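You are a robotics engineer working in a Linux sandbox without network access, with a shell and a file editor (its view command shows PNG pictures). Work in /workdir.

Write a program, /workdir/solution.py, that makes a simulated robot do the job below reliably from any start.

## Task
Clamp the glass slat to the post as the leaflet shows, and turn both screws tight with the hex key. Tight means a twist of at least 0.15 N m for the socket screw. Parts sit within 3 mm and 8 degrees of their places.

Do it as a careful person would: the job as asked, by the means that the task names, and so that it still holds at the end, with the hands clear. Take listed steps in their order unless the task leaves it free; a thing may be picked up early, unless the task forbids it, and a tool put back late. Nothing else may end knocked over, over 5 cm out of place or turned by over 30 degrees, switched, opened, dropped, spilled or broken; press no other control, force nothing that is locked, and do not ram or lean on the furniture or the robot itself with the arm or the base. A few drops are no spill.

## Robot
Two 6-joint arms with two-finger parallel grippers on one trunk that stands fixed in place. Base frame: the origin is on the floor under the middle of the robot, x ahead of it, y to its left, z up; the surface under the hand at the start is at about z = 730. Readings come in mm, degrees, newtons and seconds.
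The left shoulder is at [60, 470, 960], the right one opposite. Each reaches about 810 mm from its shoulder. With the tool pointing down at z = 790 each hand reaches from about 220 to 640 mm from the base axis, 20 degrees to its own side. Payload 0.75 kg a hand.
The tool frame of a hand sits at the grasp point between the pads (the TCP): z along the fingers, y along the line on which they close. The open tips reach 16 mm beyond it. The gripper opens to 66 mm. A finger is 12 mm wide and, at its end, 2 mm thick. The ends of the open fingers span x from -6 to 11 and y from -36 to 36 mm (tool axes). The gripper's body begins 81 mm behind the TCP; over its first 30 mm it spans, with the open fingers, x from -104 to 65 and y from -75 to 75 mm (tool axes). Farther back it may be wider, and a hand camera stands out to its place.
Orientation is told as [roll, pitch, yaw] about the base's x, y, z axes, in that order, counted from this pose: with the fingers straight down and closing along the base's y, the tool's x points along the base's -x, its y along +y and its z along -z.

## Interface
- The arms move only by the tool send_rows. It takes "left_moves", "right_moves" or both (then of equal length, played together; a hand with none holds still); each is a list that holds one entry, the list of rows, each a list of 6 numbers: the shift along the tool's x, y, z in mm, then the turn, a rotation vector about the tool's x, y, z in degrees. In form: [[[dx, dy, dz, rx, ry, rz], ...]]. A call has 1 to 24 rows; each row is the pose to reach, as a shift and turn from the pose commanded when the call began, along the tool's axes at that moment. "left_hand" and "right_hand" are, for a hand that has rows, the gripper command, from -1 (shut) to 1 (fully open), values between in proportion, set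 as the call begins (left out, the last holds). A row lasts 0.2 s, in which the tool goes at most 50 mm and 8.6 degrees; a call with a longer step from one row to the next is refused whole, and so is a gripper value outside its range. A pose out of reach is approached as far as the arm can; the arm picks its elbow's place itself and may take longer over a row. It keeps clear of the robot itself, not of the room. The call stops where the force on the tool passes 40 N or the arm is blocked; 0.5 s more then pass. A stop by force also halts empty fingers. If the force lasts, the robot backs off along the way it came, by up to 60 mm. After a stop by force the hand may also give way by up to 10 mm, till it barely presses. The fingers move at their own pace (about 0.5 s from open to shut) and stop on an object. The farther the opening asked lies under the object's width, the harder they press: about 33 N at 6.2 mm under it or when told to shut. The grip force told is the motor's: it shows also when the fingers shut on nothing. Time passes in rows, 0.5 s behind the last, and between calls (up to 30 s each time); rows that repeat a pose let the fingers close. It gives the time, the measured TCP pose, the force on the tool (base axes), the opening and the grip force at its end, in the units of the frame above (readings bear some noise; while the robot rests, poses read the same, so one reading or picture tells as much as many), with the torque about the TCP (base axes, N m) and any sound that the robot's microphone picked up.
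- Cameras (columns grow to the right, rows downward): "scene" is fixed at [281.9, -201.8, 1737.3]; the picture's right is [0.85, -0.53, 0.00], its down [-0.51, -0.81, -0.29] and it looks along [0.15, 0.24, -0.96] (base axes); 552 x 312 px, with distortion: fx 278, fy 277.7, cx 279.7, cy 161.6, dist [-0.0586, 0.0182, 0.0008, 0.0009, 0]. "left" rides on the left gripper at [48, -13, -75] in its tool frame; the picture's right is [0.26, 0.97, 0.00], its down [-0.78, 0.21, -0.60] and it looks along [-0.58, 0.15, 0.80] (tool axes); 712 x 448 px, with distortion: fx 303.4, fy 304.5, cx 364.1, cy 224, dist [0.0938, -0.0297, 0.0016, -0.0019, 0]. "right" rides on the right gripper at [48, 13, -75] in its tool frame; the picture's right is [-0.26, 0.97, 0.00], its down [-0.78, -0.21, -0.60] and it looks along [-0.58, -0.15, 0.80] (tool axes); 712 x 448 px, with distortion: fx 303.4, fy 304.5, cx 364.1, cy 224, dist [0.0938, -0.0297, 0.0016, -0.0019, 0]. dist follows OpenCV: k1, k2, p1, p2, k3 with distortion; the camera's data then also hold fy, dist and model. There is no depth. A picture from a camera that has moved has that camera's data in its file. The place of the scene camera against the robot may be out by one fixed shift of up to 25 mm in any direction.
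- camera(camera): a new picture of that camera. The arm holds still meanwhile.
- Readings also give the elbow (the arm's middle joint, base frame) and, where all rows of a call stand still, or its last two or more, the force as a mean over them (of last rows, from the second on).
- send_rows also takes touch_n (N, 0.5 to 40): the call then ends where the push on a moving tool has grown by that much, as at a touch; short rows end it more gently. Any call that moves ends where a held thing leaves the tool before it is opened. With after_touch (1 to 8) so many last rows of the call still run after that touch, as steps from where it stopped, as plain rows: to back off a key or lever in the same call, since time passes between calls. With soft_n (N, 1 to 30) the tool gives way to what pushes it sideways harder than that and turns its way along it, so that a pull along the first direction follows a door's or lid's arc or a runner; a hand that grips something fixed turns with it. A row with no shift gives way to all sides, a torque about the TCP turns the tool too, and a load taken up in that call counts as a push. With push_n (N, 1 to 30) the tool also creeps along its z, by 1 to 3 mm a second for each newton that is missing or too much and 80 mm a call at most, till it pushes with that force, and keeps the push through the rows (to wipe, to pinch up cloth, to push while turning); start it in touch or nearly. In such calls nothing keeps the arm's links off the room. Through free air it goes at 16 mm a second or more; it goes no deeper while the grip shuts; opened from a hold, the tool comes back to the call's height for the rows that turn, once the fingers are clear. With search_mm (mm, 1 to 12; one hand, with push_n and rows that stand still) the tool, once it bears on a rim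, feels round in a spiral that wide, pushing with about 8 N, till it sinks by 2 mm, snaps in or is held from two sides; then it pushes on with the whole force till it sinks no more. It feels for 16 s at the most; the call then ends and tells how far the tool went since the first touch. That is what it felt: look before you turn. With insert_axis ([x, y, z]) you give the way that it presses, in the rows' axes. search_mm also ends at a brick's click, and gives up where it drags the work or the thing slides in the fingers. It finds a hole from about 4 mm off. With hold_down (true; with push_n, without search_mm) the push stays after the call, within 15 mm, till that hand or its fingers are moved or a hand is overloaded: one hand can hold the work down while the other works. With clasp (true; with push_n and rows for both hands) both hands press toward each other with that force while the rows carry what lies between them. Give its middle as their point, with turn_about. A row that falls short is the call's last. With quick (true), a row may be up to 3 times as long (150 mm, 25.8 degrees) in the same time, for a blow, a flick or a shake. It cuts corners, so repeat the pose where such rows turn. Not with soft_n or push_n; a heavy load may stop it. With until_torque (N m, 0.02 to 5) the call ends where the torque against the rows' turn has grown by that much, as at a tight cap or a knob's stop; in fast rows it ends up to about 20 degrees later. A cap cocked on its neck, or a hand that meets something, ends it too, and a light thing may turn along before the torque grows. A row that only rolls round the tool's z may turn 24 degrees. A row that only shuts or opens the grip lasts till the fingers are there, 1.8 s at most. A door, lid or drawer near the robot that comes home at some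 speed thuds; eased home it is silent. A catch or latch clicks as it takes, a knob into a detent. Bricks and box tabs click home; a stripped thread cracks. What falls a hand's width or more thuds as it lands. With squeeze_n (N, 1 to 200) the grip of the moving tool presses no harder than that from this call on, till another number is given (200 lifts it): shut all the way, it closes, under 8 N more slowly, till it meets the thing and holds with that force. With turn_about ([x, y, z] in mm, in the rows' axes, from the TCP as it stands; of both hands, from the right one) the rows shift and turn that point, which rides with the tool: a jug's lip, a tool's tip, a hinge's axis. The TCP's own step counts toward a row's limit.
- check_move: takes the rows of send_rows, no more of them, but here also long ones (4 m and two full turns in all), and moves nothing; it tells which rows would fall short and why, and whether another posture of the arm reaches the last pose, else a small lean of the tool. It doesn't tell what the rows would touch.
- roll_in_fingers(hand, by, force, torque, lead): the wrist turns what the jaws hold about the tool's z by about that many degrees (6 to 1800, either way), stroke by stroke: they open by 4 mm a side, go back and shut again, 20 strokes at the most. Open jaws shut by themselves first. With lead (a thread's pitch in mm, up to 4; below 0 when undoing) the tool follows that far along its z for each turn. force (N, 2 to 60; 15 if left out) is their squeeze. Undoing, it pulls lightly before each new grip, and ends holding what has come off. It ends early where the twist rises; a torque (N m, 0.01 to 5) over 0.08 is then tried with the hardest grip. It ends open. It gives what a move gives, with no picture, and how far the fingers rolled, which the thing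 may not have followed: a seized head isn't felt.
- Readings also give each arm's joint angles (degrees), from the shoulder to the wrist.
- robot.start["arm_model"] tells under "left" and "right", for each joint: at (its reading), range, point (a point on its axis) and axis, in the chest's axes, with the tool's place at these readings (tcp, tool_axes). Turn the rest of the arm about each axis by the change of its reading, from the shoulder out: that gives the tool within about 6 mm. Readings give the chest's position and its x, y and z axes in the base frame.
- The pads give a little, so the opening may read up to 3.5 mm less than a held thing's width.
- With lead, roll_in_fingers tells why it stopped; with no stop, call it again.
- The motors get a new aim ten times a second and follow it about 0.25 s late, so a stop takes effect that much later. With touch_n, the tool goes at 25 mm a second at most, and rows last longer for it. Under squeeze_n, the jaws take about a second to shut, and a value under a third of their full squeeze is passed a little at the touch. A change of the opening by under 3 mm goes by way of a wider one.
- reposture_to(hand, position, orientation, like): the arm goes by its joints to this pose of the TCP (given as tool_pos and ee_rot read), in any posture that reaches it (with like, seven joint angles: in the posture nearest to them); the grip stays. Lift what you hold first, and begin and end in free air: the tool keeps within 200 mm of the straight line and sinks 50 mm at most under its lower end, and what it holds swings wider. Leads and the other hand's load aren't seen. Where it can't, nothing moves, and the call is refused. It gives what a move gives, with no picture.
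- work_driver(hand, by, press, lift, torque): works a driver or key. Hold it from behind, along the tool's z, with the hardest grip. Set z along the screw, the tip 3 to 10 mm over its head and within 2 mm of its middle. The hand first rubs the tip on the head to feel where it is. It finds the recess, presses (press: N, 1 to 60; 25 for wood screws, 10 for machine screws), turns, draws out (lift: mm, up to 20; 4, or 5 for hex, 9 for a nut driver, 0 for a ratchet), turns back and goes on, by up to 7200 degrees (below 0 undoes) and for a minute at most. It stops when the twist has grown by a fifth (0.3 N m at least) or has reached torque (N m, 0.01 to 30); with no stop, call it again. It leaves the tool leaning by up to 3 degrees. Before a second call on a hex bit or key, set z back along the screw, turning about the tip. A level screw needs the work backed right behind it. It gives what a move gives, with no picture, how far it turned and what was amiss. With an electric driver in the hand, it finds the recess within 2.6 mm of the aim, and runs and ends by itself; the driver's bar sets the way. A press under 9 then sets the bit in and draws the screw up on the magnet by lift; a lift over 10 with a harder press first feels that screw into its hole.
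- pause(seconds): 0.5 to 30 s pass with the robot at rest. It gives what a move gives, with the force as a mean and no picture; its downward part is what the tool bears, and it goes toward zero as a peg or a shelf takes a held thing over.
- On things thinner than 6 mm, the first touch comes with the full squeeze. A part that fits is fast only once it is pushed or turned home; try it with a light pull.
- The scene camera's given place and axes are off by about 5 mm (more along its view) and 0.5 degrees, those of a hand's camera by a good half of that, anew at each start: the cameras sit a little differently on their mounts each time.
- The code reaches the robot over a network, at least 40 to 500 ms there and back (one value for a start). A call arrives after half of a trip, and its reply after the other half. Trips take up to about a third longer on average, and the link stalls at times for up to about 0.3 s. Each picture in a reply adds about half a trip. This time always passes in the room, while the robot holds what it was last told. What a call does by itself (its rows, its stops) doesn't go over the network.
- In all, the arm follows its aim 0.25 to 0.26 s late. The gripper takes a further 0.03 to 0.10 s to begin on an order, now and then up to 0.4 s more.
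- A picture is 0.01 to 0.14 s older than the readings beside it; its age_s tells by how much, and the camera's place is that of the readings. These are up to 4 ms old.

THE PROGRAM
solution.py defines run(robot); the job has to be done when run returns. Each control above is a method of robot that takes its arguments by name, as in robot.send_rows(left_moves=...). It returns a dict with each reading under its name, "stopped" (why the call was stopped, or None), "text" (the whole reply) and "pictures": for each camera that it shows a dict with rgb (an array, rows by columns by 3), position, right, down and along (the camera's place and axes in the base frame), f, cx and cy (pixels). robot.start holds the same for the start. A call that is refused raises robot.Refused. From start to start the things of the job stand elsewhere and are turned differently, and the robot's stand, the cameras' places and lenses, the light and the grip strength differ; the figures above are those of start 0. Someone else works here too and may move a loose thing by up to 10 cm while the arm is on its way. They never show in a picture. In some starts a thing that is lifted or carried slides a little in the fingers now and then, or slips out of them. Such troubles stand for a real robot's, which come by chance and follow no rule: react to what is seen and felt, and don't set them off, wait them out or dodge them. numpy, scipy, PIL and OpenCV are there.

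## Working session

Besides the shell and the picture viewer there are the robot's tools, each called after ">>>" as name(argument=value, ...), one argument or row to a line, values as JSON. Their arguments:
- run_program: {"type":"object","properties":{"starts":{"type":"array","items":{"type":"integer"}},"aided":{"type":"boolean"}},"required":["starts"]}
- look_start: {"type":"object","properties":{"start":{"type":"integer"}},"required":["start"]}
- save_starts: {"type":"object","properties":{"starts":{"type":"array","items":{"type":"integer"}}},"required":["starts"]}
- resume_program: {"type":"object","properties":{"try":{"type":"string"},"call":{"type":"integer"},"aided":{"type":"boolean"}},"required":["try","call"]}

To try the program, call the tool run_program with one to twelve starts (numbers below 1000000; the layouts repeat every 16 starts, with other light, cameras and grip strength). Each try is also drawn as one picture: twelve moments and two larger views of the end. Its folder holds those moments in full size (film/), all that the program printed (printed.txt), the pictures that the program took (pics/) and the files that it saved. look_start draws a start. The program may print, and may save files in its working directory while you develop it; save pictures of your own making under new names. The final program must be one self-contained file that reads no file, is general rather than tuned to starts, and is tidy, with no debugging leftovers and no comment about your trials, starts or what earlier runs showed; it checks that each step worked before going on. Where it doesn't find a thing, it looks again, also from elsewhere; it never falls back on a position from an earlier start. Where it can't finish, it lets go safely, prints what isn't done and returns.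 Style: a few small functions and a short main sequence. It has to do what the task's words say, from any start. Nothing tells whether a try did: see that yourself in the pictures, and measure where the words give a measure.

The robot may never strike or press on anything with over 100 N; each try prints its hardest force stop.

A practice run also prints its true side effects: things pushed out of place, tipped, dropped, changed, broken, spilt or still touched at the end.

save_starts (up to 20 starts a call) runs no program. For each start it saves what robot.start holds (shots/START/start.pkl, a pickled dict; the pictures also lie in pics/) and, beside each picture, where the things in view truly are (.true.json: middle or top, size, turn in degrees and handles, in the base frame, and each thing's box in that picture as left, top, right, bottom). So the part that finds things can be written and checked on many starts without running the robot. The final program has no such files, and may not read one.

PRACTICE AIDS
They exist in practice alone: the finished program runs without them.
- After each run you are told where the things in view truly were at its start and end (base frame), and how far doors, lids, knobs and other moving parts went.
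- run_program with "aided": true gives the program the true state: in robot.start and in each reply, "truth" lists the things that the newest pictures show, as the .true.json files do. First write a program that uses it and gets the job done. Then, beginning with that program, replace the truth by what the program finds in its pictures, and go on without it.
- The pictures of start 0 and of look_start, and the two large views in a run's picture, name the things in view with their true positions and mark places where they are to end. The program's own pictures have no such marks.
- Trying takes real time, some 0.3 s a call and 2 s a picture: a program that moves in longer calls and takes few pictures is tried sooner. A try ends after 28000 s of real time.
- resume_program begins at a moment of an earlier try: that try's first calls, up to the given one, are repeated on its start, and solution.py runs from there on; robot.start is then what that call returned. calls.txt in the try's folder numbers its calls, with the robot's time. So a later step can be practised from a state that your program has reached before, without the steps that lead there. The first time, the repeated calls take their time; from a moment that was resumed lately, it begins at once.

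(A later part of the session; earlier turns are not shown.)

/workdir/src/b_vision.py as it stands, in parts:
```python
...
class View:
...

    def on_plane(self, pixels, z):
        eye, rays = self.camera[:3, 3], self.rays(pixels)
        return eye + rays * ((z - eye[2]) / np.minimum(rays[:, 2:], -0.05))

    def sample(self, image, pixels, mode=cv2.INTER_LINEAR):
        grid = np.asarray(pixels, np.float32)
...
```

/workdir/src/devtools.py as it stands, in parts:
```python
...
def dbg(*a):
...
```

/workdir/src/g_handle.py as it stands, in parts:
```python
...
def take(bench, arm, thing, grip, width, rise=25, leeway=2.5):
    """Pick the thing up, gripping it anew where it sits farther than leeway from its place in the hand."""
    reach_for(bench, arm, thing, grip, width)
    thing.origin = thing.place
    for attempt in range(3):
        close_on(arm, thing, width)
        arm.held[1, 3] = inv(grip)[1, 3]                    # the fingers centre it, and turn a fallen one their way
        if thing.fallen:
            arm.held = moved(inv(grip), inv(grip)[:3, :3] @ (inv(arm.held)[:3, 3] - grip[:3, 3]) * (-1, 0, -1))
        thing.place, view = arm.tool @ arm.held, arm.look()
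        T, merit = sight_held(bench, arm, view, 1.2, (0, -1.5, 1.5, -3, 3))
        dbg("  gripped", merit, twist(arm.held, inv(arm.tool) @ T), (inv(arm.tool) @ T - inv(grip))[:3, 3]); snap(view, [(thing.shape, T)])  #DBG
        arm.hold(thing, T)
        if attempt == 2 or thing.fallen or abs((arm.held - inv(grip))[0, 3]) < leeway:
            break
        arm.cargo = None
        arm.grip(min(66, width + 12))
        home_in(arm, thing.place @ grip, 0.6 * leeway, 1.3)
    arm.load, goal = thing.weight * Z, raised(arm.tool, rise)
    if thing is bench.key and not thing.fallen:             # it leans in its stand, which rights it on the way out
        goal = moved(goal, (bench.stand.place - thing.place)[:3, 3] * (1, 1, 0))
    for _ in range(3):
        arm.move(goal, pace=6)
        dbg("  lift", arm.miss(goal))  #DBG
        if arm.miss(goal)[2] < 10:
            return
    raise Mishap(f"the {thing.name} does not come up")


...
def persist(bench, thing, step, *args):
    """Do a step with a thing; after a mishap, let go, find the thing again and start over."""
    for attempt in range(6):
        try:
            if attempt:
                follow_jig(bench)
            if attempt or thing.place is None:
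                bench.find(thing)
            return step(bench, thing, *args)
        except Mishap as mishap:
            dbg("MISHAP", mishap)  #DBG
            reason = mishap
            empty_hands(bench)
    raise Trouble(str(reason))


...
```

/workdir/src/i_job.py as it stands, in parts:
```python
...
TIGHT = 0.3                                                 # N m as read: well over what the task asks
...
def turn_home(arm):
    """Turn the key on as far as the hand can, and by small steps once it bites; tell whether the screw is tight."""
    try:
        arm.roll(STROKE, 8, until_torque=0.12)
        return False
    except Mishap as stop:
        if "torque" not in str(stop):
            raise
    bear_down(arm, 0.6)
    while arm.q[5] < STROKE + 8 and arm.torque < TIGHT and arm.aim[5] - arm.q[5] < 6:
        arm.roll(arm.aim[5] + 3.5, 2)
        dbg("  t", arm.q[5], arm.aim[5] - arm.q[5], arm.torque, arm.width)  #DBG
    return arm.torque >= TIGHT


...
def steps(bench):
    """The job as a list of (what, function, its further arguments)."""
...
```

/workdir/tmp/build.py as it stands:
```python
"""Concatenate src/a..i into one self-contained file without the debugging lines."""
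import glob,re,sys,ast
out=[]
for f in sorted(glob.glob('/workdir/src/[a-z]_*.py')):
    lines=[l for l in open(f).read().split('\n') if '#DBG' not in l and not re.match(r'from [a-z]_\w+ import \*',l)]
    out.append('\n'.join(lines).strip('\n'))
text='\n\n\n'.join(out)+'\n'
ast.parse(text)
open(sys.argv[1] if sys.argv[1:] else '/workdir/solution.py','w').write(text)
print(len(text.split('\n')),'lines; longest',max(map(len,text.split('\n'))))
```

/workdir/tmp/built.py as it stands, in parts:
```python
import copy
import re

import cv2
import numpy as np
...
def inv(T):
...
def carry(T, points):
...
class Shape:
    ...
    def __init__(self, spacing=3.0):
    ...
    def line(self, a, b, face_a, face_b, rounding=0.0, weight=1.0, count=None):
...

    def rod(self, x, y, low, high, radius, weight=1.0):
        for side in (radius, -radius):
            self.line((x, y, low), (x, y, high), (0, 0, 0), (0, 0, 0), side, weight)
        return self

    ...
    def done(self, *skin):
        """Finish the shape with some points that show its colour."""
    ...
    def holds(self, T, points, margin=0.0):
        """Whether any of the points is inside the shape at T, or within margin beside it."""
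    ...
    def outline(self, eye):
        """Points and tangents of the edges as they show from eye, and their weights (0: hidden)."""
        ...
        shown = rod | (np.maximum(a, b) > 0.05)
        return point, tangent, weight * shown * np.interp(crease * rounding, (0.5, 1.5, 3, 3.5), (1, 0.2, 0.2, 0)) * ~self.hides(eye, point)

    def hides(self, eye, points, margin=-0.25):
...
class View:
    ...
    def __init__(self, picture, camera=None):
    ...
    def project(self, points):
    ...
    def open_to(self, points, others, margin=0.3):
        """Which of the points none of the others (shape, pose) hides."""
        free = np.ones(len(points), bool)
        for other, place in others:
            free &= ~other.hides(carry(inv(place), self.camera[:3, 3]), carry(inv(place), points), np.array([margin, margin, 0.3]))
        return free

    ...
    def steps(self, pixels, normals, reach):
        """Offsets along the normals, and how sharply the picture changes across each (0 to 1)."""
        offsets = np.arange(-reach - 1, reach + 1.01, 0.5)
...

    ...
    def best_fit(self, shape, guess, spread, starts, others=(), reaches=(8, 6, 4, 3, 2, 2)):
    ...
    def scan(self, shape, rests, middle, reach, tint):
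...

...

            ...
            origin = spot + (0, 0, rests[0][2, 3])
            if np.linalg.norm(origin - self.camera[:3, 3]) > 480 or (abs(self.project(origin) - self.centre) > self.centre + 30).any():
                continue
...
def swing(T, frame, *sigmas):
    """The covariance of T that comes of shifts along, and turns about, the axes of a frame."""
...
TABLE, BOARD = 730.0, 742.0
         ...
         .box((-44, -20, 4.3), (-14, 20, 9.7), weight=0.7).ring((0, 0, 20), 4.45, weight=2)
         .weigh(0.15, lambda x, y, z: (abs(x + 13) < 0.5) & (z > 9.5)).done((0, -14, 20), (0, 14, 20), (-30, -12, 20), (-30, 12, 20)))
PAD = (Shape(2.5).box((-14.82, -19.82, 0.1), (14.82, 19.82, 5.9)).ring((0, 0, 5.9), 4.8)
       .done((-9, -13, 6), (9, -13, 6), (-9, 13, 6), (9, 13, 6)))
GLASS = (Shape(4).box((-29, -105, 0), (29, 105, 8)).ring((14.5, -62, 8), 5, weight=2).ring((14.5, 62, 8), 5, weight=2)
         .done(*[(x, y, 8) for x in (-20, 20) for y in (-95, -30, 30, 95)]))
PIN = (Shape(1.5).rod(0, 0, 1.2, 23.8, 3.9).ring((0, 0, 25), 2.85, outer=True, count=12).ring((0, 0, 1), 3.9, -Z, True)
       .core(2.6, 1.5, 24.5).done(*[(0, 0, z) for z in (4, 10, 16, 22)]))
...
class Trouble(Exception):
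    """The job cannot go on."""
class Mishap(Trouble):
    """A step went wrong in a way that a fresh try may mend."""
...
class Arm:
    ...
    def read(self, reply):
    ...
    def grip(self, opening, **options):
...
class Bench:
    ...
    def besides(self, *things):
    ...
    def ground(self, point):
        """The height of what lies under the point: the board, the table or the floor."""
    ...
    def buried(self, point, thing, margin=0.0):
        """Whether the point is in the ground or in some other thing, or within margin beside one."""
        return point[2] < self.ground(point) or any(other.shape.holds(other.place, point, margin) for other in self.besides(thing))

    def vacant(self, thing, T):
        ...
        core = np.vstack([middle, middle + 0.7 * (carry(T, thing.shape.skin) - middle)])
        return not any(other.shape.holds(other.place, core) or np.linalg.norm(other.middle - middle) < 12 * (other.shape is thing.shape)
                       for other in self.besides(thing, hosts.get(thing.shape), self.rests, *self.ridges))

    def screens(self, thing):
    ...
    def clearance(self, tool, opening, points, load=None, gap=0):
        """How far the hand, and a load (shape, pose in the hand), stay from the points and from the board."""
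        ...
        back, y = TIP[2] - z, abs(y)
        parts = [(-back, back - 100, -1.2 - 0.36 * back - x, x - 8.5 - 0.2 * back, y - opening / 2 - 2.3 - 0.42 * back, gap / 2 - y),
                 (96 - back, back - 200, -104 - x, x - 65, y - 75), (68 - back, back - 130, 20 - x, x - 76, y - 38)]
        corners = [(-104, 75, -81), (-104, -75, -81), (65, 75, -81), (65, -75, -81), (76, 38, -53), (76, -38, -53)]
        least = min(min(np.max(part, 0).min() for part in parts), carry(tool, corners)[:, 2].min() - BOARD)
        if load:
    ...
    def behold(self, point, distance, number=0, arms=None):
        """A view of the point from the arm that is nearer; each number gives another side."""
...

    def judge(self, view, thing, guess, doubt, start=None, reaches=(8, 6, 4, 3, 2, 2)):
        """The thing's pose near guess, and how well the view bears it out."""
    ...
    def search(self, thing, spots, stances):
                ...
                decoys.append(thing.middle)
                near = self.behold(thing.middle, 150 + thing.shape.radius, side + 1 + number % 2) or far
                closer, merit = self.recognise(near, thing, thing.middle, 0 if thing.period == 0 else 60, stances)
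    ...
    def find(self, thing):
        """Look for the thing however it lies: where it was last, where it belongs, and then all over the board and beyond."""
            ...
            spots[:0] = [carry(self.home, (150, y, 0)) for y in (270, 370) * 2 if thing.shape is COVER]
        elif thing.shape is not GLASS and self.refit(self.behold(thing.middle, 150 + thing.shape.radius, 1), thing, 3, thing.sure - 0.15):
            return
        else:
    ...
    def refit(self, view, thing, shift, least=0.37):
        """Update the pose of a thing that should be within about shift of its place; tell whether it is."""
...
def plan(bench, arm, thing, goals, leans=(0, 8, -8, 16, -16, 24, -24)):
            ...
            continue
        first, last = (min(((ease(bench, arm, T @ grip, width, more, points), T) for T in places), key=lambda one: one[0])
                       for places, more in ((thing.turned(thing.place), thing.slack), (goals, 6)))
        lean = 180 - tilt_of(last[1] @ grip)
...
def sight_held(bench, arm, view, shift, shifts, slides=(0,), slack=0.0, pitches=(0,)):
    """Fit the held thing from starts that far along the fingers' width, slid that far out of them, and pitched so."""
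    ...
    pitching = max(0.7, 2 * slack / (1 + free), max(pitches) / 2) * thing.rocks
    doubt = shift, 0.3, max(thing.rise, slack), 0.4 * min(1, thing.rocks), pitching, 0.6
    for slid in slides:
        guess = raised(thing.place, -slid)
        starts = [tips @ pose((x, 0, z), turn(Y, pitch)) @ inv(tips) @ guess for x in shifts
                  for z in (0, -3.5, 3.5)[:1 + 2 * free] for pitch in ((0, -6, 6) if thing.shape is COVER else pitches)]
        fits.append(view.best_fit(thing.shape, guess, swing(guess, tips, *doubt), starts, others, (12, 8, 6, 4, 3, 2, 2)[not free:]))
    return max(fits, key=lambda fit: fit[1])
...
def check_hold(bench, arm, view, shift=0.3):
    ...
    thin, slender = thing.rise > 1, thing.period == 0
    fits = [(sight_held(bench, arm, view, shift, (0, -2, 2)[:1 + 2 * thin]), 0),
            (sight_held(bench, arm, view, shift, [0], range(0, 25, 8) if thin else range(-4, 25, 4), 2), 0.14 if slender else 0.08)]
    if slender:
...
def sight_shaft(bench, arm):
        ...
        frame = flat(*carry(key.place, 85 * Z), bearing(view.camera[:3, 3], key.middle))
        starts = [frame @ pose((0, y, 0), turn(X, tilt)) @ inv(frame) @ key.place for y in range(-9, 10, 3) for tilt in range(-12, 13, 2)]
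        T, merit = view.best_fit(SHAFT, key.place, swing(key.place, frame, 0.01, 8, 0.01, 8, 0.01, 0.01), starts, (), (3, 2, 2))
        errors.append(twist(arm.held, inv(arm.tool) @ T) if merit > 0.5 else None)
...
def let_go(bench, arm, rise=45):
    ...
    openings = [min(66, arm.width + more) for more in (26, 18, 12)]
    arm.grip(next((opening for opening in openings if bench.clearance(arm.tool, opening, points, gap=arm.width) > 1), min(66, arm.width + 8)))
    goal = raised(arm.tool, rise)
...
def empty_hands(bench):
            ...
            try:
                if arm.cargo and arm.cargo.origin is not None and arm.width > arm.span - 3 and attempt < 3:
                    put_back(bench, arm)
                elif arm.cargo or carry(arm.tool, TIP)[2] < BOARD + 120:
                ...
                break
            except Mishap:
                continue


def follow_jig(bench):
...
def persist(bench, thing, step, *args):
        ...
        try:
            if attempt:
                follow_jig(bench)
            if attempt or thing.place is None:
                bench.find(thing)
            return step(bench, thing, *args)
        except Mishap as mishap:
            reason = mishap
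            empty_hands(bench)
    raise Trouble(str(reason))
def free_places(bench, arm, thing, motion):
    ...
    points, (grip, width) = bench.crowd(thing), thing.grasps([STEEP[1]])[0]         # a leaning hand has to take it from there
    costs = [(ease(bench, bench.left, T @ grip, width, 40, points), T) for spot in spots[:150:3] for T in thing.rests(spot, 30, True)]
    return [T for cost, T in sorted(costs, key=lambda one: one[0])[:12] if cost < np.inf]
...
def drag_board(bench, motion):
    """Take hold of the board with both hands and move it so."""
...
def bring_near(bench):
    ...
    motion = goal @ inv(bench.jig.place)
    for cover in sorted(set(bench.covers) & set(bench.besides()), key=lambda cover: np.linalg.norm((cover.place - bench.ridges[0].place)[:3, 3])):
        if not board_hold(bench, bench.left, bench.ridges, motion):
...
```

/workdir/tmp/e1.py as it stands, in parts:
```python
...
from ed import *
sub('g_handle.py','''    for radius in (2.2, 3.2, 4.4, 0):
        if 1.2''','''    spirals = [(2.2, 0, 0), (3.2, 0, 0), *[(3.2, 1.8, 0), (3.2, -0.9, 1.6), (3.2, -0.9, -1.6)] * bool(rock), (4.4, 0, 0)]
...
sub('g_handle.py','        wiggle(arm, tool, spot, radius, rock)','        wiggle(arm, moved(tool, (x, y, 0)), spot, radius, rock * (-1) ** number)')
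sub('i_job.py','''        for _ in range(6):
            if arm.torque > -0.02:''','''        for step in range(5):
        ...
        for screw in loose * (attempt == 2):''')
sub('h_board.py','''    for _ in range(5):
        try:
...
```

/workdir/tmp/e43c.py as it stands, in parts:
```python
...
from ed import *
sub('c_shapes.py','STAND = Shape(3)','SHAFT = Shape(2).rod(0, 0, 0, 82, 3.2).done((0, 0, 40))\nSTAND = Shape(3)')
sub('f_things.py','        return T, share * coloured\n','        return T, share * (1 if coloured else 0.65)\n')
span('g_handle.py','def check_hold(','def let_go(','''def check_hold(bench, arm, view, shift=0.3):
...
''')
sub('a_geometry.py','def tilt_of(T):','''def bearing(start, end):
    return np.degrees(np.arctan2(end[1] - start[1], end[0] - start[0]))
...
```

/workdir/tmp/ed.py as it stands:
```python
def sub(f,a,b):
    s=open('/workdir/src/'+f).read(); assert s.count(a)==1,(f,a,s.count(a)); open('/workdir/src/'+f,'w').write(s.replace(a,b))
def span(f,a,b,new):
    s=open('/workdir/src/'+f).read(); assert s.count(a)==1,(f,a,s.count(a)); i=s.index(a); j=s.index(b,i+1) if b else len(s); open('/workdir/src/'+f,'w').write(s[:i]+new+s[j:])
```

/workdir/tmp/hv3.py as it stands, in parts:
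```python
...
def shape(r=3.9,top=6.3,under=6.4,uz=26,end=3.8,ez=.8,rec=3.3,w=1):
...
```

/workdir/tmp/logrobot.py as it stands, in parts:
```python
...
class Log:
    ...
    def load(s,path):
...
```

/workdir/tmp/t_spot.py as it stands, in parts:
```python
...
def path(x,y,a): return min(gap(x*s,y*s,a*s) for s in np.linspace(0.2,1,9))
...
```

```bash
cd /workdir; cat > tmp/e2.py <<'E'
import sys; sys.path.insert(0,'tmp')
from ed import *
sub('a_geometry.py','import copy\n','''"""Clamp the glass slat to the post, and turn both screws tight with the hex key.

The arms are soft and read their poses badly, so they are first gauged by sight against the jig, and every part is
then located by fitting its edges to the hand cameras' pictures. The left hand has to reach all the work from
straight above: both hands slide the job board before the left arm, and slide it back when the job is done.
"""
import copy
''')
sub('a_geometry.py','import re\n','import re\nfrom contextlib import suppress\n')
sub('b_vision.py','''        return point, tangent, weight * shown * np.interp(crease * rounding, (0.5, 1.5, 3, 3.5), (1, 0.2, 0.2, 0)) * ~self.hides(eye, point)''',
'''        sharp = np.interp(crease * rounding, (0.5, 1.5, 3, 3.5), (1, 0.2, 0.2, 0))
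        return point, tangent, weight * shown * sharp * ~self.hides(eye, point)''')
sub('b_vision.py','''        free = np.ones(len(points), bool)
        for other, place in others:
            free &= ~other.hides(carry(inv(place), self.camera[:3, 3]), carry(inv(place), points), np.array([margin, margin, 0.3]))''',
'''        free, margin = np.ones(len(points), bool), np.array([margin, margin, 0.3])
        for other, place in others:
            free &= ~other.hides(carry(inv(place), self.camera[:3, 3]), carry(inv(place), points), margin)''')
sub('b_vision.py','''            if np.linalg.norm(origin - self.camera[:3, 3]) > 480 or (abs(self.project(origin) - self.centre) > self.centre + 30).any():''',
'''            outside = (abs(self.project(origin) - self.centre) > self.centre + 30).any()
            if outside or np.linalg.norm(origin - self.camera[:3, 3]) > 480:''')
sub('b_vision.py','across each (0 to 1).','across each.')
sub('b_vision.py','''    def rod(self, x, y, low, high, radius, weight=1.0):
        for side in (radius, -radius):
            self.line((x, y, low), (x, y, high), (0, 0, 0), (0, 0, 0), side, weight)''','''    def rod(self, low, high, radius):
        for side in (radius, -radius):
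            self.line(low * Z, high * Z, 0 * Z, 0 * Z, side)''')
import re
p='/workdir/src/c_shapes.py'; t=open(p).read().replace('.rod(0, 0, ','.rod('); open(p,'w').write(t)
sub('c_shapes.py','''(z > 9.5)).done((0, -14''','''(z > 9.5))
         .done((0, -14''')
sub('f_things.py','''        return point[2] < self.ground(point) or any(other.shape.holds(other.place, point, margin) for other in self.besides(thing))''',
'''        inside = any(other.shape.holds(other.place, point, margin) for other in self.besides(thing))
        return inside or point[2] < self.ground(point)''')
sub('f_things.py','''        return not any(other.shape.holds(other.place, core) or np.linalg.norm(other.middle - middle) < 12 * (other.shape is thing.shape)
''','''        return not any(other.shape.holds(other.place, core)
                       or other.shape is thing.shape and np.linalg.norm(other.middle - middle) < 12
''')
sub('f_things.py','''        parts = [(-back, back - 100, -1.2 - 0.36 * back - x, x - 8.5 - 0.2 * back, y - opening / 2 - 2.3 - 0.42 * back, gap / 2 - y),
                 (96 - back, back - 200, -104 - x, x - 65, y - 75), (68 - back, back - 130, 20 - x, x - 76, y - 38)]
''','''        fingers = (-back, back - 100, -1.2 - 0.36 * back - x, x - 8.5 - 0.2 * back,
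                   y - opening / 2 - 2.3 - 0.42 * back, gap / 2 - y)
        body, camera = (96 - back, back - 200, -104 - x, x - 65, y - 75), (68 - back, back - 130, 20 - x, x - 76, y - 38)
''')
sub('f_things.py','''min(np.max(part, 0).min() for part in parts), carry(tool, corners)[:, 2].min() - BOARD)''','''carry(tool, corners)[:, 2].min() - BOARD, *(np.max(part, 0).min() for part in (fingers, body, camera)))''')
sub('f_things.py','''        elif thing.shape is not GLASS and self.refit(self.behold(thing.middle, 150 + thing.shape.radius, 1), thing, 3, thing.sure - 0.15):
''','''        elif thing.shape is not GLASS and self.refit(self.close_up(thing, 1), thing, 3, thing.sure - 0.15):
''')
sub('f_things.py','''self.behold(thing.middle, 150 + thing.shape.radius, side + 1 + number % 2) or far''','''self.close_up(thing, side + 1 + number % 2) or far''')
sub('f_things.py','''    def judge(self''','''    def close_up(self, thing, number):
        return self.behold(thing.middle, 150 + thing.shape.radius, number)

    def judge(self''')
sub('g_handle.py','''        fits.append(view.best_fit(thing.shape, guess, swing(guess, tips, *doubt), starts, others, (12, 8, 6, 4, 3, 2, 2)[not free:]))''',
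'''        fits.append(view.best_fit(thing.shape, guess, swing(guess, tips, *doubt), starts, others, reaches))''')
sub('g_handle.py','''    doubt = shift, 0.3, max(thing.rise, slack), 0.4 * min(1, thing.rocks), pitching, 0.6
''','''    doubt = shift, 0.3, max(thing.rise, slack), 0.4 * min(1, thing.rocks), pitching, 0.6
    reaches = (12, 8, 6, 4, 3, 2, 2)[not free:]
''')
sub('g_handle.py','''    fits = [(sight_held(bench, arm, view, shift, (0, -2, 2)[:1 + 2 * thin]), 0),
            (sight_held(bench, arm, view, shift, [0], range(0, 25, 8) if thin else range(-4, 25, 4), 2), 0.14 if slender else 0.08)]''',
'''    slides = range(0, 25, 8) if thin else range(-4, 25, 4)
    fits = [(sight_held(bench, arm, view, shift, (0, -2, 2)[:1 + 2 * thin]), 0),
            (sight_held(bench, arm, view, shift, [0], slides, 2), 0.14 if slender else 0.08)]''')
sub('g_handle.py','''@ key.place for y in range(-9, 10, 3) for tilt''','''@ key.place
                  for y in range(-9, 10, 3) for tilt''')
sub('g_handle.py','''    arm.grip(next((opening for opening in openings if bench.clearance(arm.tool, opening, points, gap=arm.width) > 1), min(66, arm.width + 8)))''',
'''    roomy = (opening for opening in openings if bench.clearance(arm.tool, opening, points, gap=arm.width) > 1)
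    arm.grip(next(roomy, min(66, arm.width + 8)))''')
sub('g_handle.py','''points), T) for spot in spots[:150:3] for T''','''points), T)
             for spot in spots[:150:3] for T''')
sub('h_board.py','''    for cover in sorted(set(bench.covers) & set(bench.besides()), key=lambda cover: np.linalg.norm((cover.place - bench.ridges[0].place)[:3, 3])):''',
'''    covers = [cover for cover in bench.covers if cover.place is not None]
    for cover in sorted(covers, key=lambda cover: np.linalg.norm((cover.place - bench.ridges[0].place)[:3, 3])):''')
sub('h_board.py','''        try:
            if attempt:
                bench.find(bench.rack)
            drag_board(bench, goal @ inv(bench.jig.place))
        except Mishap:
            dbg("MISHAP in the slide")  #DBG
            pass
''','''        with suppress(Mishap):
            if attempt:
                bench.find(bench.rack)
            drag_board(bench, goal @ inv(bench.jig.place))
''')
sub('g_handle.py','''            try:
                if arm.cargo and arm.cargo.origin''','''            with suppress(Mishap):
                if arm.cargo and arm.cargo.origin''')
sub('g_handle.py','''            except Mishap:
                dbg("MISHAP in recovery")  #DBG
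                continue
''','')
sub('g_handle.py','''            dbg("MISHAP", mishap)  #DBG
''','')
E
python3 tmp/e2.py; cat >> tmp/steps.py <<'E'
def _logged(s,*a):
    if 'torque grew' not in str(a[0]): dbg('MISHAP',str(a[0]).replace('; the commanded pose is now the measured one',''))
    Exception.__init__(s,*a)
Mishap.__init__=_logged
E
python3 tmp/build.py tmp/built.py; python3 - <<'E'
import ast,re,collections
src=open('/workdir/tmp/built.py').read(); t=ast.parse(src)
words=collections.Counter(re.findall(r'\w+',src))
for n in ast.walk(t):
    if isinstance(n,(ast.FunctionDef,ast.ClassDef)):
        if words[n.name]<2 and not n.name.startswith('__'): print('unused def',n.name)
    if isinstance(n,ast.FunctionDef):
        loads={m.id for m in ast.walk(n) if isinstance(m,ast.Name) and isinstance(m.ctx,ast.Load)}
        stores={m.id for m in ast.walk(n) if isinstance(m,ast.Name) and isinstance(m.ctx,ast.Store)}|{a.arg for a in n.args.args}
        u=[s for s in stores-loads if s not in('_','self')]
        if u: print(n.name,'unused',u)
for n in t.body:
    if isinstance(n,ast.Assign):
        for m in ast.walk(n.targets[0]):
            if isinstance(m,ast.Name) and words[m.id]<2: print('unused const',m.id)
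print([(n.name,n.end_lineno-n.lineno+1) for n in ast.walk(t) if isinstance(n,ast.FunctionDef) and n.end_lineno-n.lineno>22])
E
grep -n "ease\b" tmp/built.py | head -3; cat tmp/dry.py | head -30
```

```text
1776 lines; longest 130
is_reddish unused ['blue']
is_green unused ['blue']
take unused ['merit']
unused def on_plane
[('drive', 30), ('take', 25), ('run_down', 28), ('scan', 27), ('__init__', 26)]
154:        crease = (a > 0) & (b > 0)
155:        point = point + rounding[:, None] * np.where(crease[:, None], middle, across)
157:        sharp = np.interp(crease * rounding, (0.5, 1.5, 3, 3.5), (1, 0.2, 0.2, 0))
import sys,pickle,time; sys.path[:0]=['/workdir/tmp','/workdir/src']
from layouts import truth
from i_job import *
import g_handle,h_board,i_job
np.set_printoptions(suppress=True,precision=0,linewidth=200)
class R: pass
def make(s):
    r=R(); r.start=pickle.load(open(f'/workdir/shots/{s}/start.pkl','rb')); b=Bench(r); T=truth(s)
    by=lambda n:[t for t in T if n in t['name']]
    j=by('jig')[0]; b.home=b.board=b.jig.place=flat(*j['centre'][:2],BOARD,j['yaw']+90)
    for t in (*b.ridges,b.rack,b.stand,b.rests): t.place=b.board@flat(*t.haunts[0],0)
    k=by('hex key')[0]; b.key.place=flat(*k['centre'][:2],BOARD,k['yaw']+90)
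    p=by('clamp post')[0]; b.post.place=flat(*p['centre'][:2],BOARD,p['yaw']+90)@flat(29,0,0)
    g=by('glass')[0]; b.glass.place=flat(*g['centre'][:2],BOARD+12,g['yaw']+90)
    for th,t in zip(b.pins,by('safety pin')): th.place=flat(*t['centre'][:2],BOARD)
    for th,t in zip(b.screws,by('screw')): th.place=flat(*t['centre'][:2],BOARD)
    for th,t in zip(b.pads,by('rubber pad')): th.place=flat(*t['centre'][:2],BOARD+8,t['yaw']+90)
    for th,t in zip(b.covers,by('cover')): th.place=flat(*t['centre'][:2],t['centre'][2]-9,t['yaw']+90)@flat(16.5,0,0)@th.rest
    b.gauge=R(); b.gauge.jigs=[b.home]; b.gauge.look_round=lambda *a:0; b.surveyed=True
    return b
def lean(grip): return round(tilt_of(grip@pose((0,0,0),DOWN)))
if __name__=='__main__':
  def take(b,arm,th,grip,w,*a): out.append(f'take({arm.side[0]},{th.name},{th.place[:2,3]},lean {lean(grip)} w{w})'); arm.cargo=th
  def set_down(b,arm,goal): out.append(f'->{goal[:2,3]}'); arm.cargo.place=goal; arm.cargo=None
  g_handle.take=take; g_handle.set_down=set_down
  def slide_board(b,goal,l):
    m=goal@inv(b.jig.place)
    for arm,holds in zip(b.arms,(b.ridges,[b.rack])):
        w=board_hold(b,arm,holds,m); out.append(f'{arm.side[0]}:{w and lean(w[1])}')
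    b.shift(m); out.append(f'jig{goal[:2,3]}')
```

```bash
cd /workdir; cat > tmp/e3.py <<'E'
import sys; sys.path.insert(0,'tmp')
from ed import *
sub('b_vision.py','''    def on_plane(self, pixels, z):
        eye, rays = self.camera[:3, 3], self.rays(pixels)
        return eye + rays * ((z - eye[2]) / np.minimum(rays[:, 2:], -0.05))

''','')
sub('g_handle.py','''        T, merit = sight_held(bench, arm, view, 1.2, (0, -1.5, 1.5, -3, 3))
        dbg("  gripped", merit,''','''        T, _ = sight_held(bench, arm, view, 1.2, (0, -1.5, 1.5, -3, 3))
        dbg("  gripped", _,''')
sub('g_handle.py','''            reason = mishap
''','''            print(f"Setback with the {thing.name}: {mishap}.")
''')
sub('g_handle.py','raise Trouble(str(reason))','raise Trouble(f"too many setbacks with the {thing.name}")')
sub('i_job.py','''    return arm.torque >= TIGHT
''','''    if arm.torque >= TIGHT:
        print(f"A screw is tight at {arm.torque:.2f} N m.")
    return arm.torque >= TIGHT
''')
E
python3 tmp/e3.py; python3 tmp/dry.py 0 3 9 2>&1 | tail -8 | cut -c1-400; python3 tmp/build.py; cp solution.py bak/sol_045.py; python3 -c "
import solution,pickle
class R: pass
r=R(); r.start=pickle.load(open('shots/0/start.pkl','rb')); b=solution.Bench(r); print(len(solution.steps(b)))"; grep -n "dbg\|snap\|mark(" solution.py
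```

```text
0 stow:0 stow:0 l:0 r:0 jig[502. 365.] pad:16 key l:0 r:0 jig[533.  10.] 2.4
3 stow:0 stow:0 l:0 r:0 jig[502. 365.] take(l,cover,[740. 285.],lean 28 w44) ->[347. 244.] take(l,cover,[471. 750.],lean 8 w44) ->[512. 577.] key l:0 r:0 jig[583.  10.] 8.5
9 missing ['pin']
1774 lines; longest 130
16
```

>>> run_program(
  starts=[56,57,58,59,60,62,63,64,65,66,67,68],
)

```text
start 56: the program ran to its end; ended at 1671 s after 667 calls; force stops 0; side effects: none; picture: runs/045_start56/film.png
truly, at the start (base frame, mm): clamp post middle [402.0, 10.0, 762.0], turned -90.0 degrees; glass slat middle [458.0, 225.0, 758.0], turned 0.0 degrees; safety pin middle [519.0, -203.0, 754.0], turned 146.0 degrees; rubber pad middle [388.0, 325.0, 753.0], turned -90.0 degrees; clamp cover middle [658.0, 323.0, 751.0], turned 136.0 degrees; rubber pad middle [458.0, 325.0, 753.0], turned -90.0 degrees; clamp cover middle [663.0, 229.0, 751.0], turned 54.0 degrees; socket screw middle [322.0, -277.0, 759.0], turned 16.0 degrees; hex key middle [573.0, -240.0, 796.0], turned -90.0 degrees; cream job board middle [513.0, 10.0, 758.0], turned -90.0 degrees; clamping jig middle [583.0, 10.0, 759.0], turned -90.0 degrees
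truly, at the end (base frame, mm): clamp post middle [513.0, 351.0, 780.0], turned -91.0 degrees; glass slat middle [463.0, 352.0, 780.0], turned -91.0 degrees; clamp cover middle [492.0, 409.0, 790.0], turned -97.0 degrees; clamp cover middle [491.0, 290.0, 790.0], turned -91.0 degrees; clamping jig middle [497.0, 351.0, 759.0], turned -91.0 degrees; cloth middle [602.0, -561.0, 741.0]; cream job board middle [426.0, 355.0, 758.0], turned -91.0 degrees
Setback with the screw: the screw is not at its place.
Stopped: the screw is not to be found. Not done: put in a screw; turn the screws tight and put the key back; slide the board back.

start 57: the program ran to its end; ended at 2082 s after 1007 calls; force stops 0; side effects: none; picture: runs/045_start57/film.png
truly, at the start (base frame, mm): clamp post middle [417.0, -74.0, 762.0], turned 83.0 degrees; glass slat middle [458.0, 175.0, 758.0], turned 0.0 degrees; safety pin middle [478.0, -217.0, 754.0], turned -13.0 degrees; rubber pad middle [388.0, 275.0, 753.0], turned -90.0 degrees; clamp cover middle [600.0, 342.0, 751.0], turned -112.0 degrees; safety pin middle [499.0, -330.0, 754.0], turned -88.0 degrees; rubber pad middle [458.0, 275.0, 753.0], turned -90.0 degrees; clamp cover middle [730.0, 238.0, 746.0], turned 62.0 degrees; socket screw middle [426.0, -228.0, 759.0], turned 36.0 degrees; socket screw middle [451.0, -377.0, 759.0], turned 17.0 degrees; cream job board middle [513.0, -40.0, 758.0], turned -90.0 degrees; hex key middle [573.0, -290.0, 796.0], turned -90.0 degrees; clamping jig middle [583.0, -40.0, 759.0], turned -90.0 degrees
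truly, at the end (base frame, mm): clamp post middle [600.0, -39.0, 780.0], turned -90.0 degrees; glass slat middle [551.0, -37.0, 780.0], turned -90.0 degrees; clamp cover middle [578.0, -101.0, 790.0], turned -88.0 degrees; clamp cover middle [579.0, 23.0, 790.0], turned -90.0 degrees; socket screw middle [596.0, 23.0, 791.0], turned 105.0 degrees; hex key middle [573.0, -293.0, 796.0], turned -90.0 degrees; cloth middle [602.0, -611.0, 741.0]
Setback with the cover: stopped in row 5 (left hand): the held thing left the tool; the commanded pose is now the measured one.
Setback with the cover: no grip serves to fit the cover.
A screw is tight at 0.30 N m.
A screw is tight at 0.39 N m.

start 58: the program ran to its end; ended at 1575 s after 811 calls; force stops 0; side effects: none; picture: runs/045_start58/film.png
truly, at the start (base frame, mm): clamp post middle [352.0, -40.0, 762.0], turned -90.0 degrees; glass slat middle [408.0, 175.0, 758.0], turned 0.0 degrees; safety pin middle [376.0, -267.0, 754.0], turned 46.0 degrees; rubber pad middle [338.0, 275.0, 753.0], turned -90.0 degrees; clamp cover middle [532.0, 372.0, 751.0], turned 39.0 degrees; safety pin middle [462.0, -207.0, 754.0], turned 1.0 degrees; rubber pad middle [408.0, 275.0, 753.0], turned -90.0 degrees; clamp cover middle [582.0, 215.0, 751.0], turned 57.0 degrees; socket screw middle [300.0, -341.0, 759.0], turned 178.0 degrees; socket screw middle [393.0, -372.0, 759.0], turned 131.0 degrees; hex key middle [523.0, -290.0, 796.0], turned -90.0 degrees; cream job board middle [463.0, -40.0, 758.0], turned -90.0 degrees; clamping jig middle [533.0, -40.0, 759.0], turned -90.0 degrees
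truly, at the end (base frame, mm): clamp post middle [554.0, -30.0, 780.0], turned -92.0 degrees; glass slat middle [504.0, -28.0, 780.0], turned -92.0 degrees; clamp cover middle [534.0, 32.0, 790.0], turned -86.0 degrees; clamp cover middle [531.0, -91.0, 790.0], turned -92.0 degrees; socket screw middle [548.0, -92.0, 791.0], turned 134.0 degrees; hex key middle [523.0, -284.0, 796.0], turned -90.0 degrees; cloth middle [552.0, -611.0, 741.0]
A screw is tight at 0.33 N m.
A screw is tight at 0.37 N m.

start 59: the program ran to its end; ended at 1463 s after 815 calls; force stops 0; side effects: none; picture: runs/045_start59/film.png
truly, at the start (base frame, mm): clamp post middle [402.0, -90.0, 762.0], turned -90.0 degrees; glass slat middle [458.0, 125.0, 758.0], turned 0.0 degrees; safety pin middle [477.0, -117.0, 754.0], turned 166.0 degrees; rubber pad middle [388.0, 225.0, 753.0], turned -90.0 degrees; clamp cover middle [700.0, 221.0, 751.0], turned 120.0 degrees; safety pin middle [470.0, -454.0, 754.0], turned 10.0 degrees; rubber pad middle [458.0, 225.0, 753.0], turned -90.0 degrees; clamp cover middle [661.0, 106.0, 751.0], turned -169.0 degrees; socket screw middle [348.0, -302.0, 759.0], turned 12.0 degrees; socket screw middle [490.0, -326.0, 759.0], turned 137.0 degrees; cream job board middle [513.0, -90.0, 758.0], turned -90.0 degrees; clamping jig middle [583.0, -90.0, 759.0], turned -90.0 degrees; hex key middle [573.0, -340.0, 796.0], turned -90.0 degrees
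truly, at the end (base frame, mm): clamp post middle [598.0, -88.0, 780.0], turned -90.0 degrees; glass slat middle [549.0, -88.0, 780.0], turned -90.0 degrees; clamp cover middle [576.0, -150.0, 790.0], turned -95.0 degrees; clamp cover middle [577.0, -26.0, 790.0], turned -87.0 degrees; socket screw middle [593.0, -26.0, 791.0], turned 72.0 degrees; hex key middle [574.0, -340.0, 796.0], turned -91.0 degrees; cloth middle [602.0, -661.0, 741.0]
A screw is tight at 0.33 N m.
A screw is tight at 0.33 N m.

start 60: the program ran to its end; ended at 1858 s after 1041 calls; force stops 1, the hardest at 40 N; side effects: none; picture: runs/045_start60/film.png
truly, at the start (base frame, mm): clamp post middle [413.0, -38.0, 762.0], turned 86.0 degrees; glass slat middle [458.0, 125.0, 758.0], turned 0.0 degrees; safety pin middle [333.0, -111.0, 754.0], turned -5.0 degrees; rubber pad middle [388.0, 225.0, 753.0], turned -90.0 degrees; clamp cover middle [716.0, 207.0, 749.0], turned 80.0 degrees; safety pin middle [397.0, -442.0, 754.0], turned 96.0 degrees; rubber pad middle [458.0, 225.0, 753.0], turned -90.0 degrees; clamp cover middle [685.0, 304.0, 751.0], turned 63.0 degrees; socket screw middle [467.0, -417.0, 759.0], turned 28.0 degrees; socket screw middle [364.0, -306.0, 759.0], turned -176.0 degrees; hex key middle [573.0, -340.0, 796.0], turned -90.0 degrees; cream job board middle [513.0, -90.0, 758.0], turned -90.0 degrees; clamping jig middle [583.0, -90.0, 759.0], turned -90.0 degrees
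truly, at the end (base frame, mm): clamp post middle [597.0, -87.0, 780.0], turned -90.0 degrees; glass slat middle [549.0, -88.0, 780.0], turned -91.0 degrees; clamp cover middle [577.0, -27.0, 790.0], turned -90.0 degrees; clamp cover middle [576.0, -149.0, 790.0], turned -85.0 degrees; hex key middle [565.0, -340.0, 796.0], turned -89.0 degrees; cloth middle [602.0, -661.0, 741.0]
Setback with the cover: no grip serves to fit the cover.
Setback with the key: the key is not where it was.
A screw is tight at 0.33 N m.
A screw is tight at 0.34 N m.

start 62: the program ran to its end; ended at 1453 s after 797 calls; force stops 0; side effects: none; picture: runs/045_start62/film.png
truly, at the start (base frame, mm): clamp post middle [402.0, 10.0, 762.0], turned -90.0 degrees; glass slat middle [458.0, 225.0, 758.0], turned 0.0 degrees; safety pin middle [323.0, -87.0, 754.0], turned 62.0 degrees; rubber pad middle [388.0, 325.0, 753.0], turned -90.0 degrees; clamp cover middle [655.0, 256.0, 751.0], turned 12.0 degrees; rubber pad middle [458.0, 325.0, 753.0], turned -90.0 degrees; clamp cover middle [647.0, 350.0, 751.0], turned 57.0 degrees; socket screw middle [409.0, -256.0, 759.0], turned -143.0 degrees; socket screw middle [331.0, -370.0, 759.0], turned -113.0 degrees; cream job board middle [513.0, 10.0, 758.0], turned -90.0 degrees; clamping jig middle [583.0, 10.0, 759.0], turned -90.0 degrees; hex key middle [573.0, -240.0, 796.0], turned -90.0 degrees
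truly, at the end (base frame, mm): clamp post middle [598.0, 8.0, 780.0], turned -91.0 degrees; glass slat middle [549.0, 8.0, 780.0], turned -90.0 degrees; clamp cover middle [576.0, -54.0, 790.0], turned -93.0 degrees; clamp cover middle [577.0, 69.0, 790.0], turned -92.0 degrees; socket screw middle [594.0, -54.0, 791.0], turned -163.0 degrees; socket screw middle [595.0, 70.0, 791.0], turned -35.0 degrees; hex key middle [571.0, -241.0, 796.0], turned -92.0 degrees; cloth middle [602.0, -561.0, 741.0]
A screw is tight at 0.33 N m.
A screw is tight at 0.33 N m.

start 63: the program ran to its end; ended at 1385 s after 794 calls; force stops 0; side effects: none; picture: runs/045_start63/film.png
truly, at the start (base frame, mm): clamp post middle [349.0, -167.0, 762.0], turned 94.0 degrees; glass slat middle [408.0, 75.0, 758.0], turned 0.0 degrees; rubber pad middle [338.0, 175.0, 753.0], turned -90.0 degrees; clamp cover middle [567.0, 84.0, 751.0], turned 115.0 degrees; safety pin middle [405.0, -488.0, 754.0], turned 79.0 degrees; rubber pad middle [408.0, 175.0, 753.0], turned -90.0 degrees; clamp cover middle [595.0, 240.0, 751.0], turned 158.0 degrees; socket screw middle [455.0, -323.0, 759.0], turned -162.0 degrees; socket screw middle [391.0, -432.0, 759.0], turned 100.0 degrees; hex key middle [523.0, -390.0, 796.0], turned -90.0 degrees; cream job board middle [463.0, -140.0, 758.0], turned -90.0 degrees; clamping jig middle [533.0, -140.0, 759.0], turned -90.0 degrees
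truly, at the end (base frame, mm): clamp post middle [549.0, -137.0, 780.0], turned -90.0 degrees; glass slat middle [500.0, -139.0, 780.0], turned -90.0 degrees; clamp cover middle [528.0, -200.0, 790.0], turned -88.0 degrees; clamp cover middle [528.0, -76.0, 790.0], turned -89.0 degrees; socket screw middle [545.0, -75.0, 791.0], turned -168.0 degrees; hex key middle [524.0, -386.0, 796.0], turned -90.0 degrees; cloth middle [552.0, -711.0, 741.0]
A screw is tight at 0.34 N m.
A screw is tight at 0.40 N m.

start 64: the program ran to its end; ended at 1684 s after 841 calls; force stops 0; side effects: none; picture: runs/045_start64/film.png
truly, at the start (base frame, mm): clamp post middle [352.0, 10.0, 762.0], turned -90.0 degrees; glass slat middle [408.0, 225.0, 758.0], turned 0.0 degrees; safety pin middle [373.0, -194.0, 754.0], turned 137.0 degrees; rubber pad middle [338.0, 325.0, 753.0], turned -90.0 degrees; clamp cover middle [495.0, 373.0, 751.0], turned 139.0 degrees; safety pin middle [298.0, -214.0, 754.0], turned 16.0 degrees; rubber pad middle [408.0, 325.0, 753.0], turned -90.0 degrees; clamp cover middle [406.0, 393.0, 751.0], turned -45.0 degrees; socket screw middle [412.0, -358.0, 759.0], turned 58.0 degrees; socket screw middle [420.0, -183.0, 759.0], turned -8.0 degrees; hex key middle [523.0, -240.0, 796.0], turned -90.0 degrees; cream job board middle [463.0, 10.0, 758.0], turned -90.0 degrees; clamping jig middle [533.0, 10.0, 759.0], turned -90.0 degrees
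truly, at the end (base frame, mm): clamp post middle [550.0, 13.0, 780.0], turned -90.0 degrees; glass slat middle [500.0, 12.0, 780.0], turned -90.0 degrees; clamp cover middle [528.0, 74.0, 790.0], turned -85.0 degrees; clamp cover middle [528.0, -50.0, 790.0], turned -86.0 degrees; socket screw middle [546.0, -49.0, 791.0], turned -178.0 degrees; socket screw middle [546.0, 75.0, 791.0], turned 66.0 degrees; hex key middle [524.0, -239.0, 796.0], turned -90.0 degrees; cloth middle [552.0, -561.0, 741.0]
A screw is tight at 0.30 N m.
A screw is tight at 0.32 N m.

start 65: the program ran to its end; ended at 1840 s after 971 calls; force stops 0; side effects: none; picture: runs/045_start65/film.png
truly, at the start (base frame, mm): clamp post middle [352.0, -40.0, 762.0], turned -90.0 degrees; glass slat middle [408.0, 175.0, 758.0], turned 0.0 degrees; rubber pad middle [338.0, 275.0, 753.0], turned -90.0 degrees; clamp cover middle [504.0, 357.0, 751.0], turned 107.0 degrees; safety pin middle [404.0, -254.0, 754.0], turned 76.0 degrees; rubber pad middle [408.0, 275.0, 753.0], turned -90.0 degrees; clamp cover middle [615.0, 308.0, 751.0], turned 69.0 degrees; socket screw middle [423.0, -225.0, 759.0], turned -92.0 degrees; socket screw middle [313.0, -332.0, 759.0], turned -79.0 degrees; hex key middle [523.0, -290.0, 796.0], turned -90.0 degrees; cream job board middle [463.0, -40.0, 758.0], turned -90.0 degrees; clamping jig middle [533.0, -40.0, 759.0], turned -90.0 degrees; leaflet middle [796.0, -39.0, 863.0], turned -86.0 degrees
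truly, at the end (base frame, mm): clamp post middle [548.0, -39.0, 780.0], turned -90.0 degrees; glass slat middle [500.0, -38.0, 780.0], turned -91.0 degrees; clamp cover middle [527.0, 22.0, 790.0], turned -90.0 degrees; clamp cover middle [527.0, -101.0, 790.0], turned -86.0 degrees; hex key middle [523.0, -286.0, 796.0], turned -90.0 degrees; cloth middle [552.0, -611.0, 741.0]
A screw is tight at 0.46 N m.
A screw is tight at 0.35 N m.

start 66: the program ran to its end; ended at 1522 s after 844 calls; force stops 0; side effects: none; picture: runs/045_start66/film.png
truly, at the start (base frame, mm): clamp post middle [335.0, -53.0, 762.0], turned 103.0 degrees; glass slat middle [408.0, 175.0, 758.0], turned 0.0 degrees; safety pin middle [422.0, -233.0, 754.0], turned -80.0 degrees; rubber pad middle [338.0, 275.0, 753.0], turned -90.0 degrees; clamp cover middle [506.0, 292.0, 751.0], turned -131.0 degrees; safety pin middle [368.0, -375.0, 754.0], turned -53.0 degrees; rubber pad middle [408.0, 275.0, 753.0], turned -90.0 degrees; clamp cover middle [625.0, 215.0, 751.0], turned 171.0 degrees; socket screw middle [465.0, -270.0, 759.0], turned 153.0 degrees; socket screw middle [293.0, -419.0, 759.0], turned 77.0 degrees; hex key middle [523.0, -290.0, 796.0], turned -90.0 degrees; cream job board middle [463.0, -40.0, 758.0], turned -90.0 degrees; clamping jig middle [533.0, -40.0, 759.0], turned -90.0 degrees; leaflet middle [781.0, 14.0, 863.0], turned -89.0 degrees
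truly, at the end (base frame, mm): clamp post middle [549.0, -39.0, 780.0], turned -90.0 degrees; glass slat middle [500.0, -38.0, 780.0], turned -90.0 degrees; clamp cover middle [527.0, 23.0, 790.0], turned -86.0 degrees; clamp cover middle [528.0, -100.0, 790.0], turned -90.0 degrees; hex key middle [522.0, -288.0, 796.0], turned -90.0 degrees; cloth middle [552.0, -611.0, 741.0]
A screw is tight at 0.40 N m.
A screw is tight at 0.31 N m.

start 67: the program ran to its end; ended at 1897 s after 1027 calls; force stops 1, the hardest at 40 N; side effects: none; picture: runs/045_start67/film.png
truly, at the start (base frame, mm): clamp post middle [402.0, 10.0, 762.0], turned -90.0 degrees; glass slat middle [458.0, 225.0, 758.0], turned 0.0 degrees; safety pin middle [393.0, -163.0, 754.0], turned 66.0 degrees; rubber pad middle [388.0, 325.0, 753.0], turned -90.0 degrees; clamp cover middle [724.0, 283.0, 746.0], turned -84.0 degrees; safety pin middle [322.0, -215.0, 754.0], turned 119.0 degrees; rubber pad middle [458.0, 325.0, 753.0], turned -90.0 degrees; clamp cover middle [566.0, 403.0, 751.0], turned 119.0 degrees; socket screw middle [455.0, -189.0, 759.0], turned -16.0 degrees; socket screw middle [328.0, -373.0, 759.0], turned -121.0 degrees; hex key middle [573.0, -240.0, 796.0], turned -90.0 degrees; cream job board middle [513.0, 10.0, 758.0], turned -90.0 degrees; clamping jig middle [583.0, 10.0, 759.0], turned -90.0 degrees
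truly, at the end (base frame, mm): clamp post middle [598.0, 15.0, 780.0], turned -90.0 degrees; glass slat middle [549.0, 16.0, 780.0], turned -90.0 degrees; clamp cover middle [576.0, 77.0, 790.0], turned -91.0 degrees; clamp cover middle [577.0, -47.0, 790.0], turned -87.0 degrees; socket screw middle [594.0, -47.0, 791.0], turned -16.0 degrees; socket screw middle [594.0, 77.0, 791.0], turned -29.0 degrees; hex key middle [569.0, -235.0, 796.0], turned -90.0 degrees; cloth middle [602.0, -561.0, 741.0]
Setback with the cover: no grip serves to fit the cover.
A screw is tight at 0.30 N m.
A screw is tight at 0.37 N m.

start 68: the program ran to its end; ended at 1547 s after 863 calls; force stops 0; side effects: none; picture: runs/045_start68/film.png
truly, at the start (base frame, mm): clamp post middle [383.0, -74.0, 762.0], turned -100.0 degrees; glass slat middle [458.0, 125.0, 758.0], turned 0.0 degrees; safety pin middle [369.0, -286.0, 754.0], turned 47.0 degrees; rubber pad middle [388.0, 225.0, 753.0], turned -90.0 degrees; clamp cover middle [522.0, 218.0, 752.0], turned -99.0 degrees; safety pin middle [416.0, -264.0, 754.0], turned 46.0 degrees; rubber pad middle [458.0, 225.0, 753.0], turned -90.0 degrees; clamp cover middle [659.0, 297.0, 751.0], turned 52.0 degrees; socket screw middle [351.0, -375.0, 759.0], turned 18.0 degrees; socket screw middle [323.0, -336.0, 759.0], turned 103.0 degrees; hex key middle [573.0, -340.0, 796.0], turned -90.0 degrees; cream job board middle [513.0, -90.0, 758.0], turned -90.0 degrees; clamping jig middle [583.0, -90.0, 759.0], turned -90.0 degrees
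truly, at the end (base frame, mm): clamp post middle [600.0, -88.0, 780.0], turned -90.0 degrees; glass slat middle [550.0, -88.0, 780.0], turned -90.0 degrees; clamp cover middle [579.0, -27.0, 790.0], turned -90.0 degrees; clamp cover middle [578.0, -150.0, 790.0], turned -89.0 degrees; socket screw middle [595.0, -26.0, 791.0], turned 128.0 degrees; hex key middle [575.0, -338.0, 796.0], turned -90.0 degrees; cloth middle [602.0, -661.0, 741.0]
A screw is tight at 0.30 N m.
A screw is tight at 0.30 N m.
```

```bash
cd /workdir; ls runs/045_start56/pics | grep png | tail -62 | tr '\n' ' '; grep -v "send_rows$\|camera$" runs/045_start60/calls.txt runs/045_start67/calls.txt | head; cat tmp/sheet.py
```

```text
469_left.png 471_left.png 485_left.png 488_left.png 490_left.png 499_left.png 503_left.png 505_left.png 520_left.png 522_left.png 524_left.png 529_left.png 533_left.png 535_left.png 551_left.png 554_left.png 586_left.png 588_left.png 593_left.png 597_left.png 599_left.png 615_left.png 617_left.png 636_left.png 638_left.png 640_left.png 645_left.png 647_left.png 650_left.png 652_left.png 654_left.png 657_left.png 659_left.png 661_left.png 663_left.png 666_left.png 668_left.png 671_right.png 674_left.png 677_left.png 679_left.png 681_left.png 683_left.png 685_left.png 689_right.png 692_left.png 694_left.png 696_left.png 699_left.png 701_left.png 703_left.png 705_left.png 707_left.png 709_left.png 712_left.png 714_left.png 716_left.png 719_right.png 722_left.png 724_left.png 728_right.png 731_left.png import sys,glob
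from PIL import Image, ImageDraw
def sheet(files,out,cols=2,scale=1.0,rot=True):
    ims=[Image.open(f).convert('RGB') for f in files]
    w,h=int(712*scale),int(448*scale)
    W=Image.new('RGB',(w*cols,h*((len(ims)+cols-1)//cols)))
    for i,(im,f) in enumerate(zip(ims,files)):
        if rot and 'scene' not in f: im=im.rotate(180)
        im=im.resize((w,h),Image.LANCZOS); ImageDraw.Draw(im).text((4,4),f.split('/')[-1],fill=(0,255,255))
        W.paste(im,(i%cols*w,i//cols*h))
    W.save(out)
if __name__=='__main__':
    run=glob.glob('/workdir/runs/%03d_*'%int(sys.argv[1]))[0]
    f=[g for g in sorted(glob.glob(run+'/pics/*.png')) if '/000_' not in g]
    a,b=int(sys.argv[2]),int(sys.argv[3])
    sheet(f[a:b],'/workdir/tmp/a.png' if len(sys.argv)<7 else sys.argv[6],int(sys.argv[4]) if len(sys.argv)>4 else 2,float(sys.argv[5]) if len(sys.argv)>5 else 1)
    print(len(f))
```

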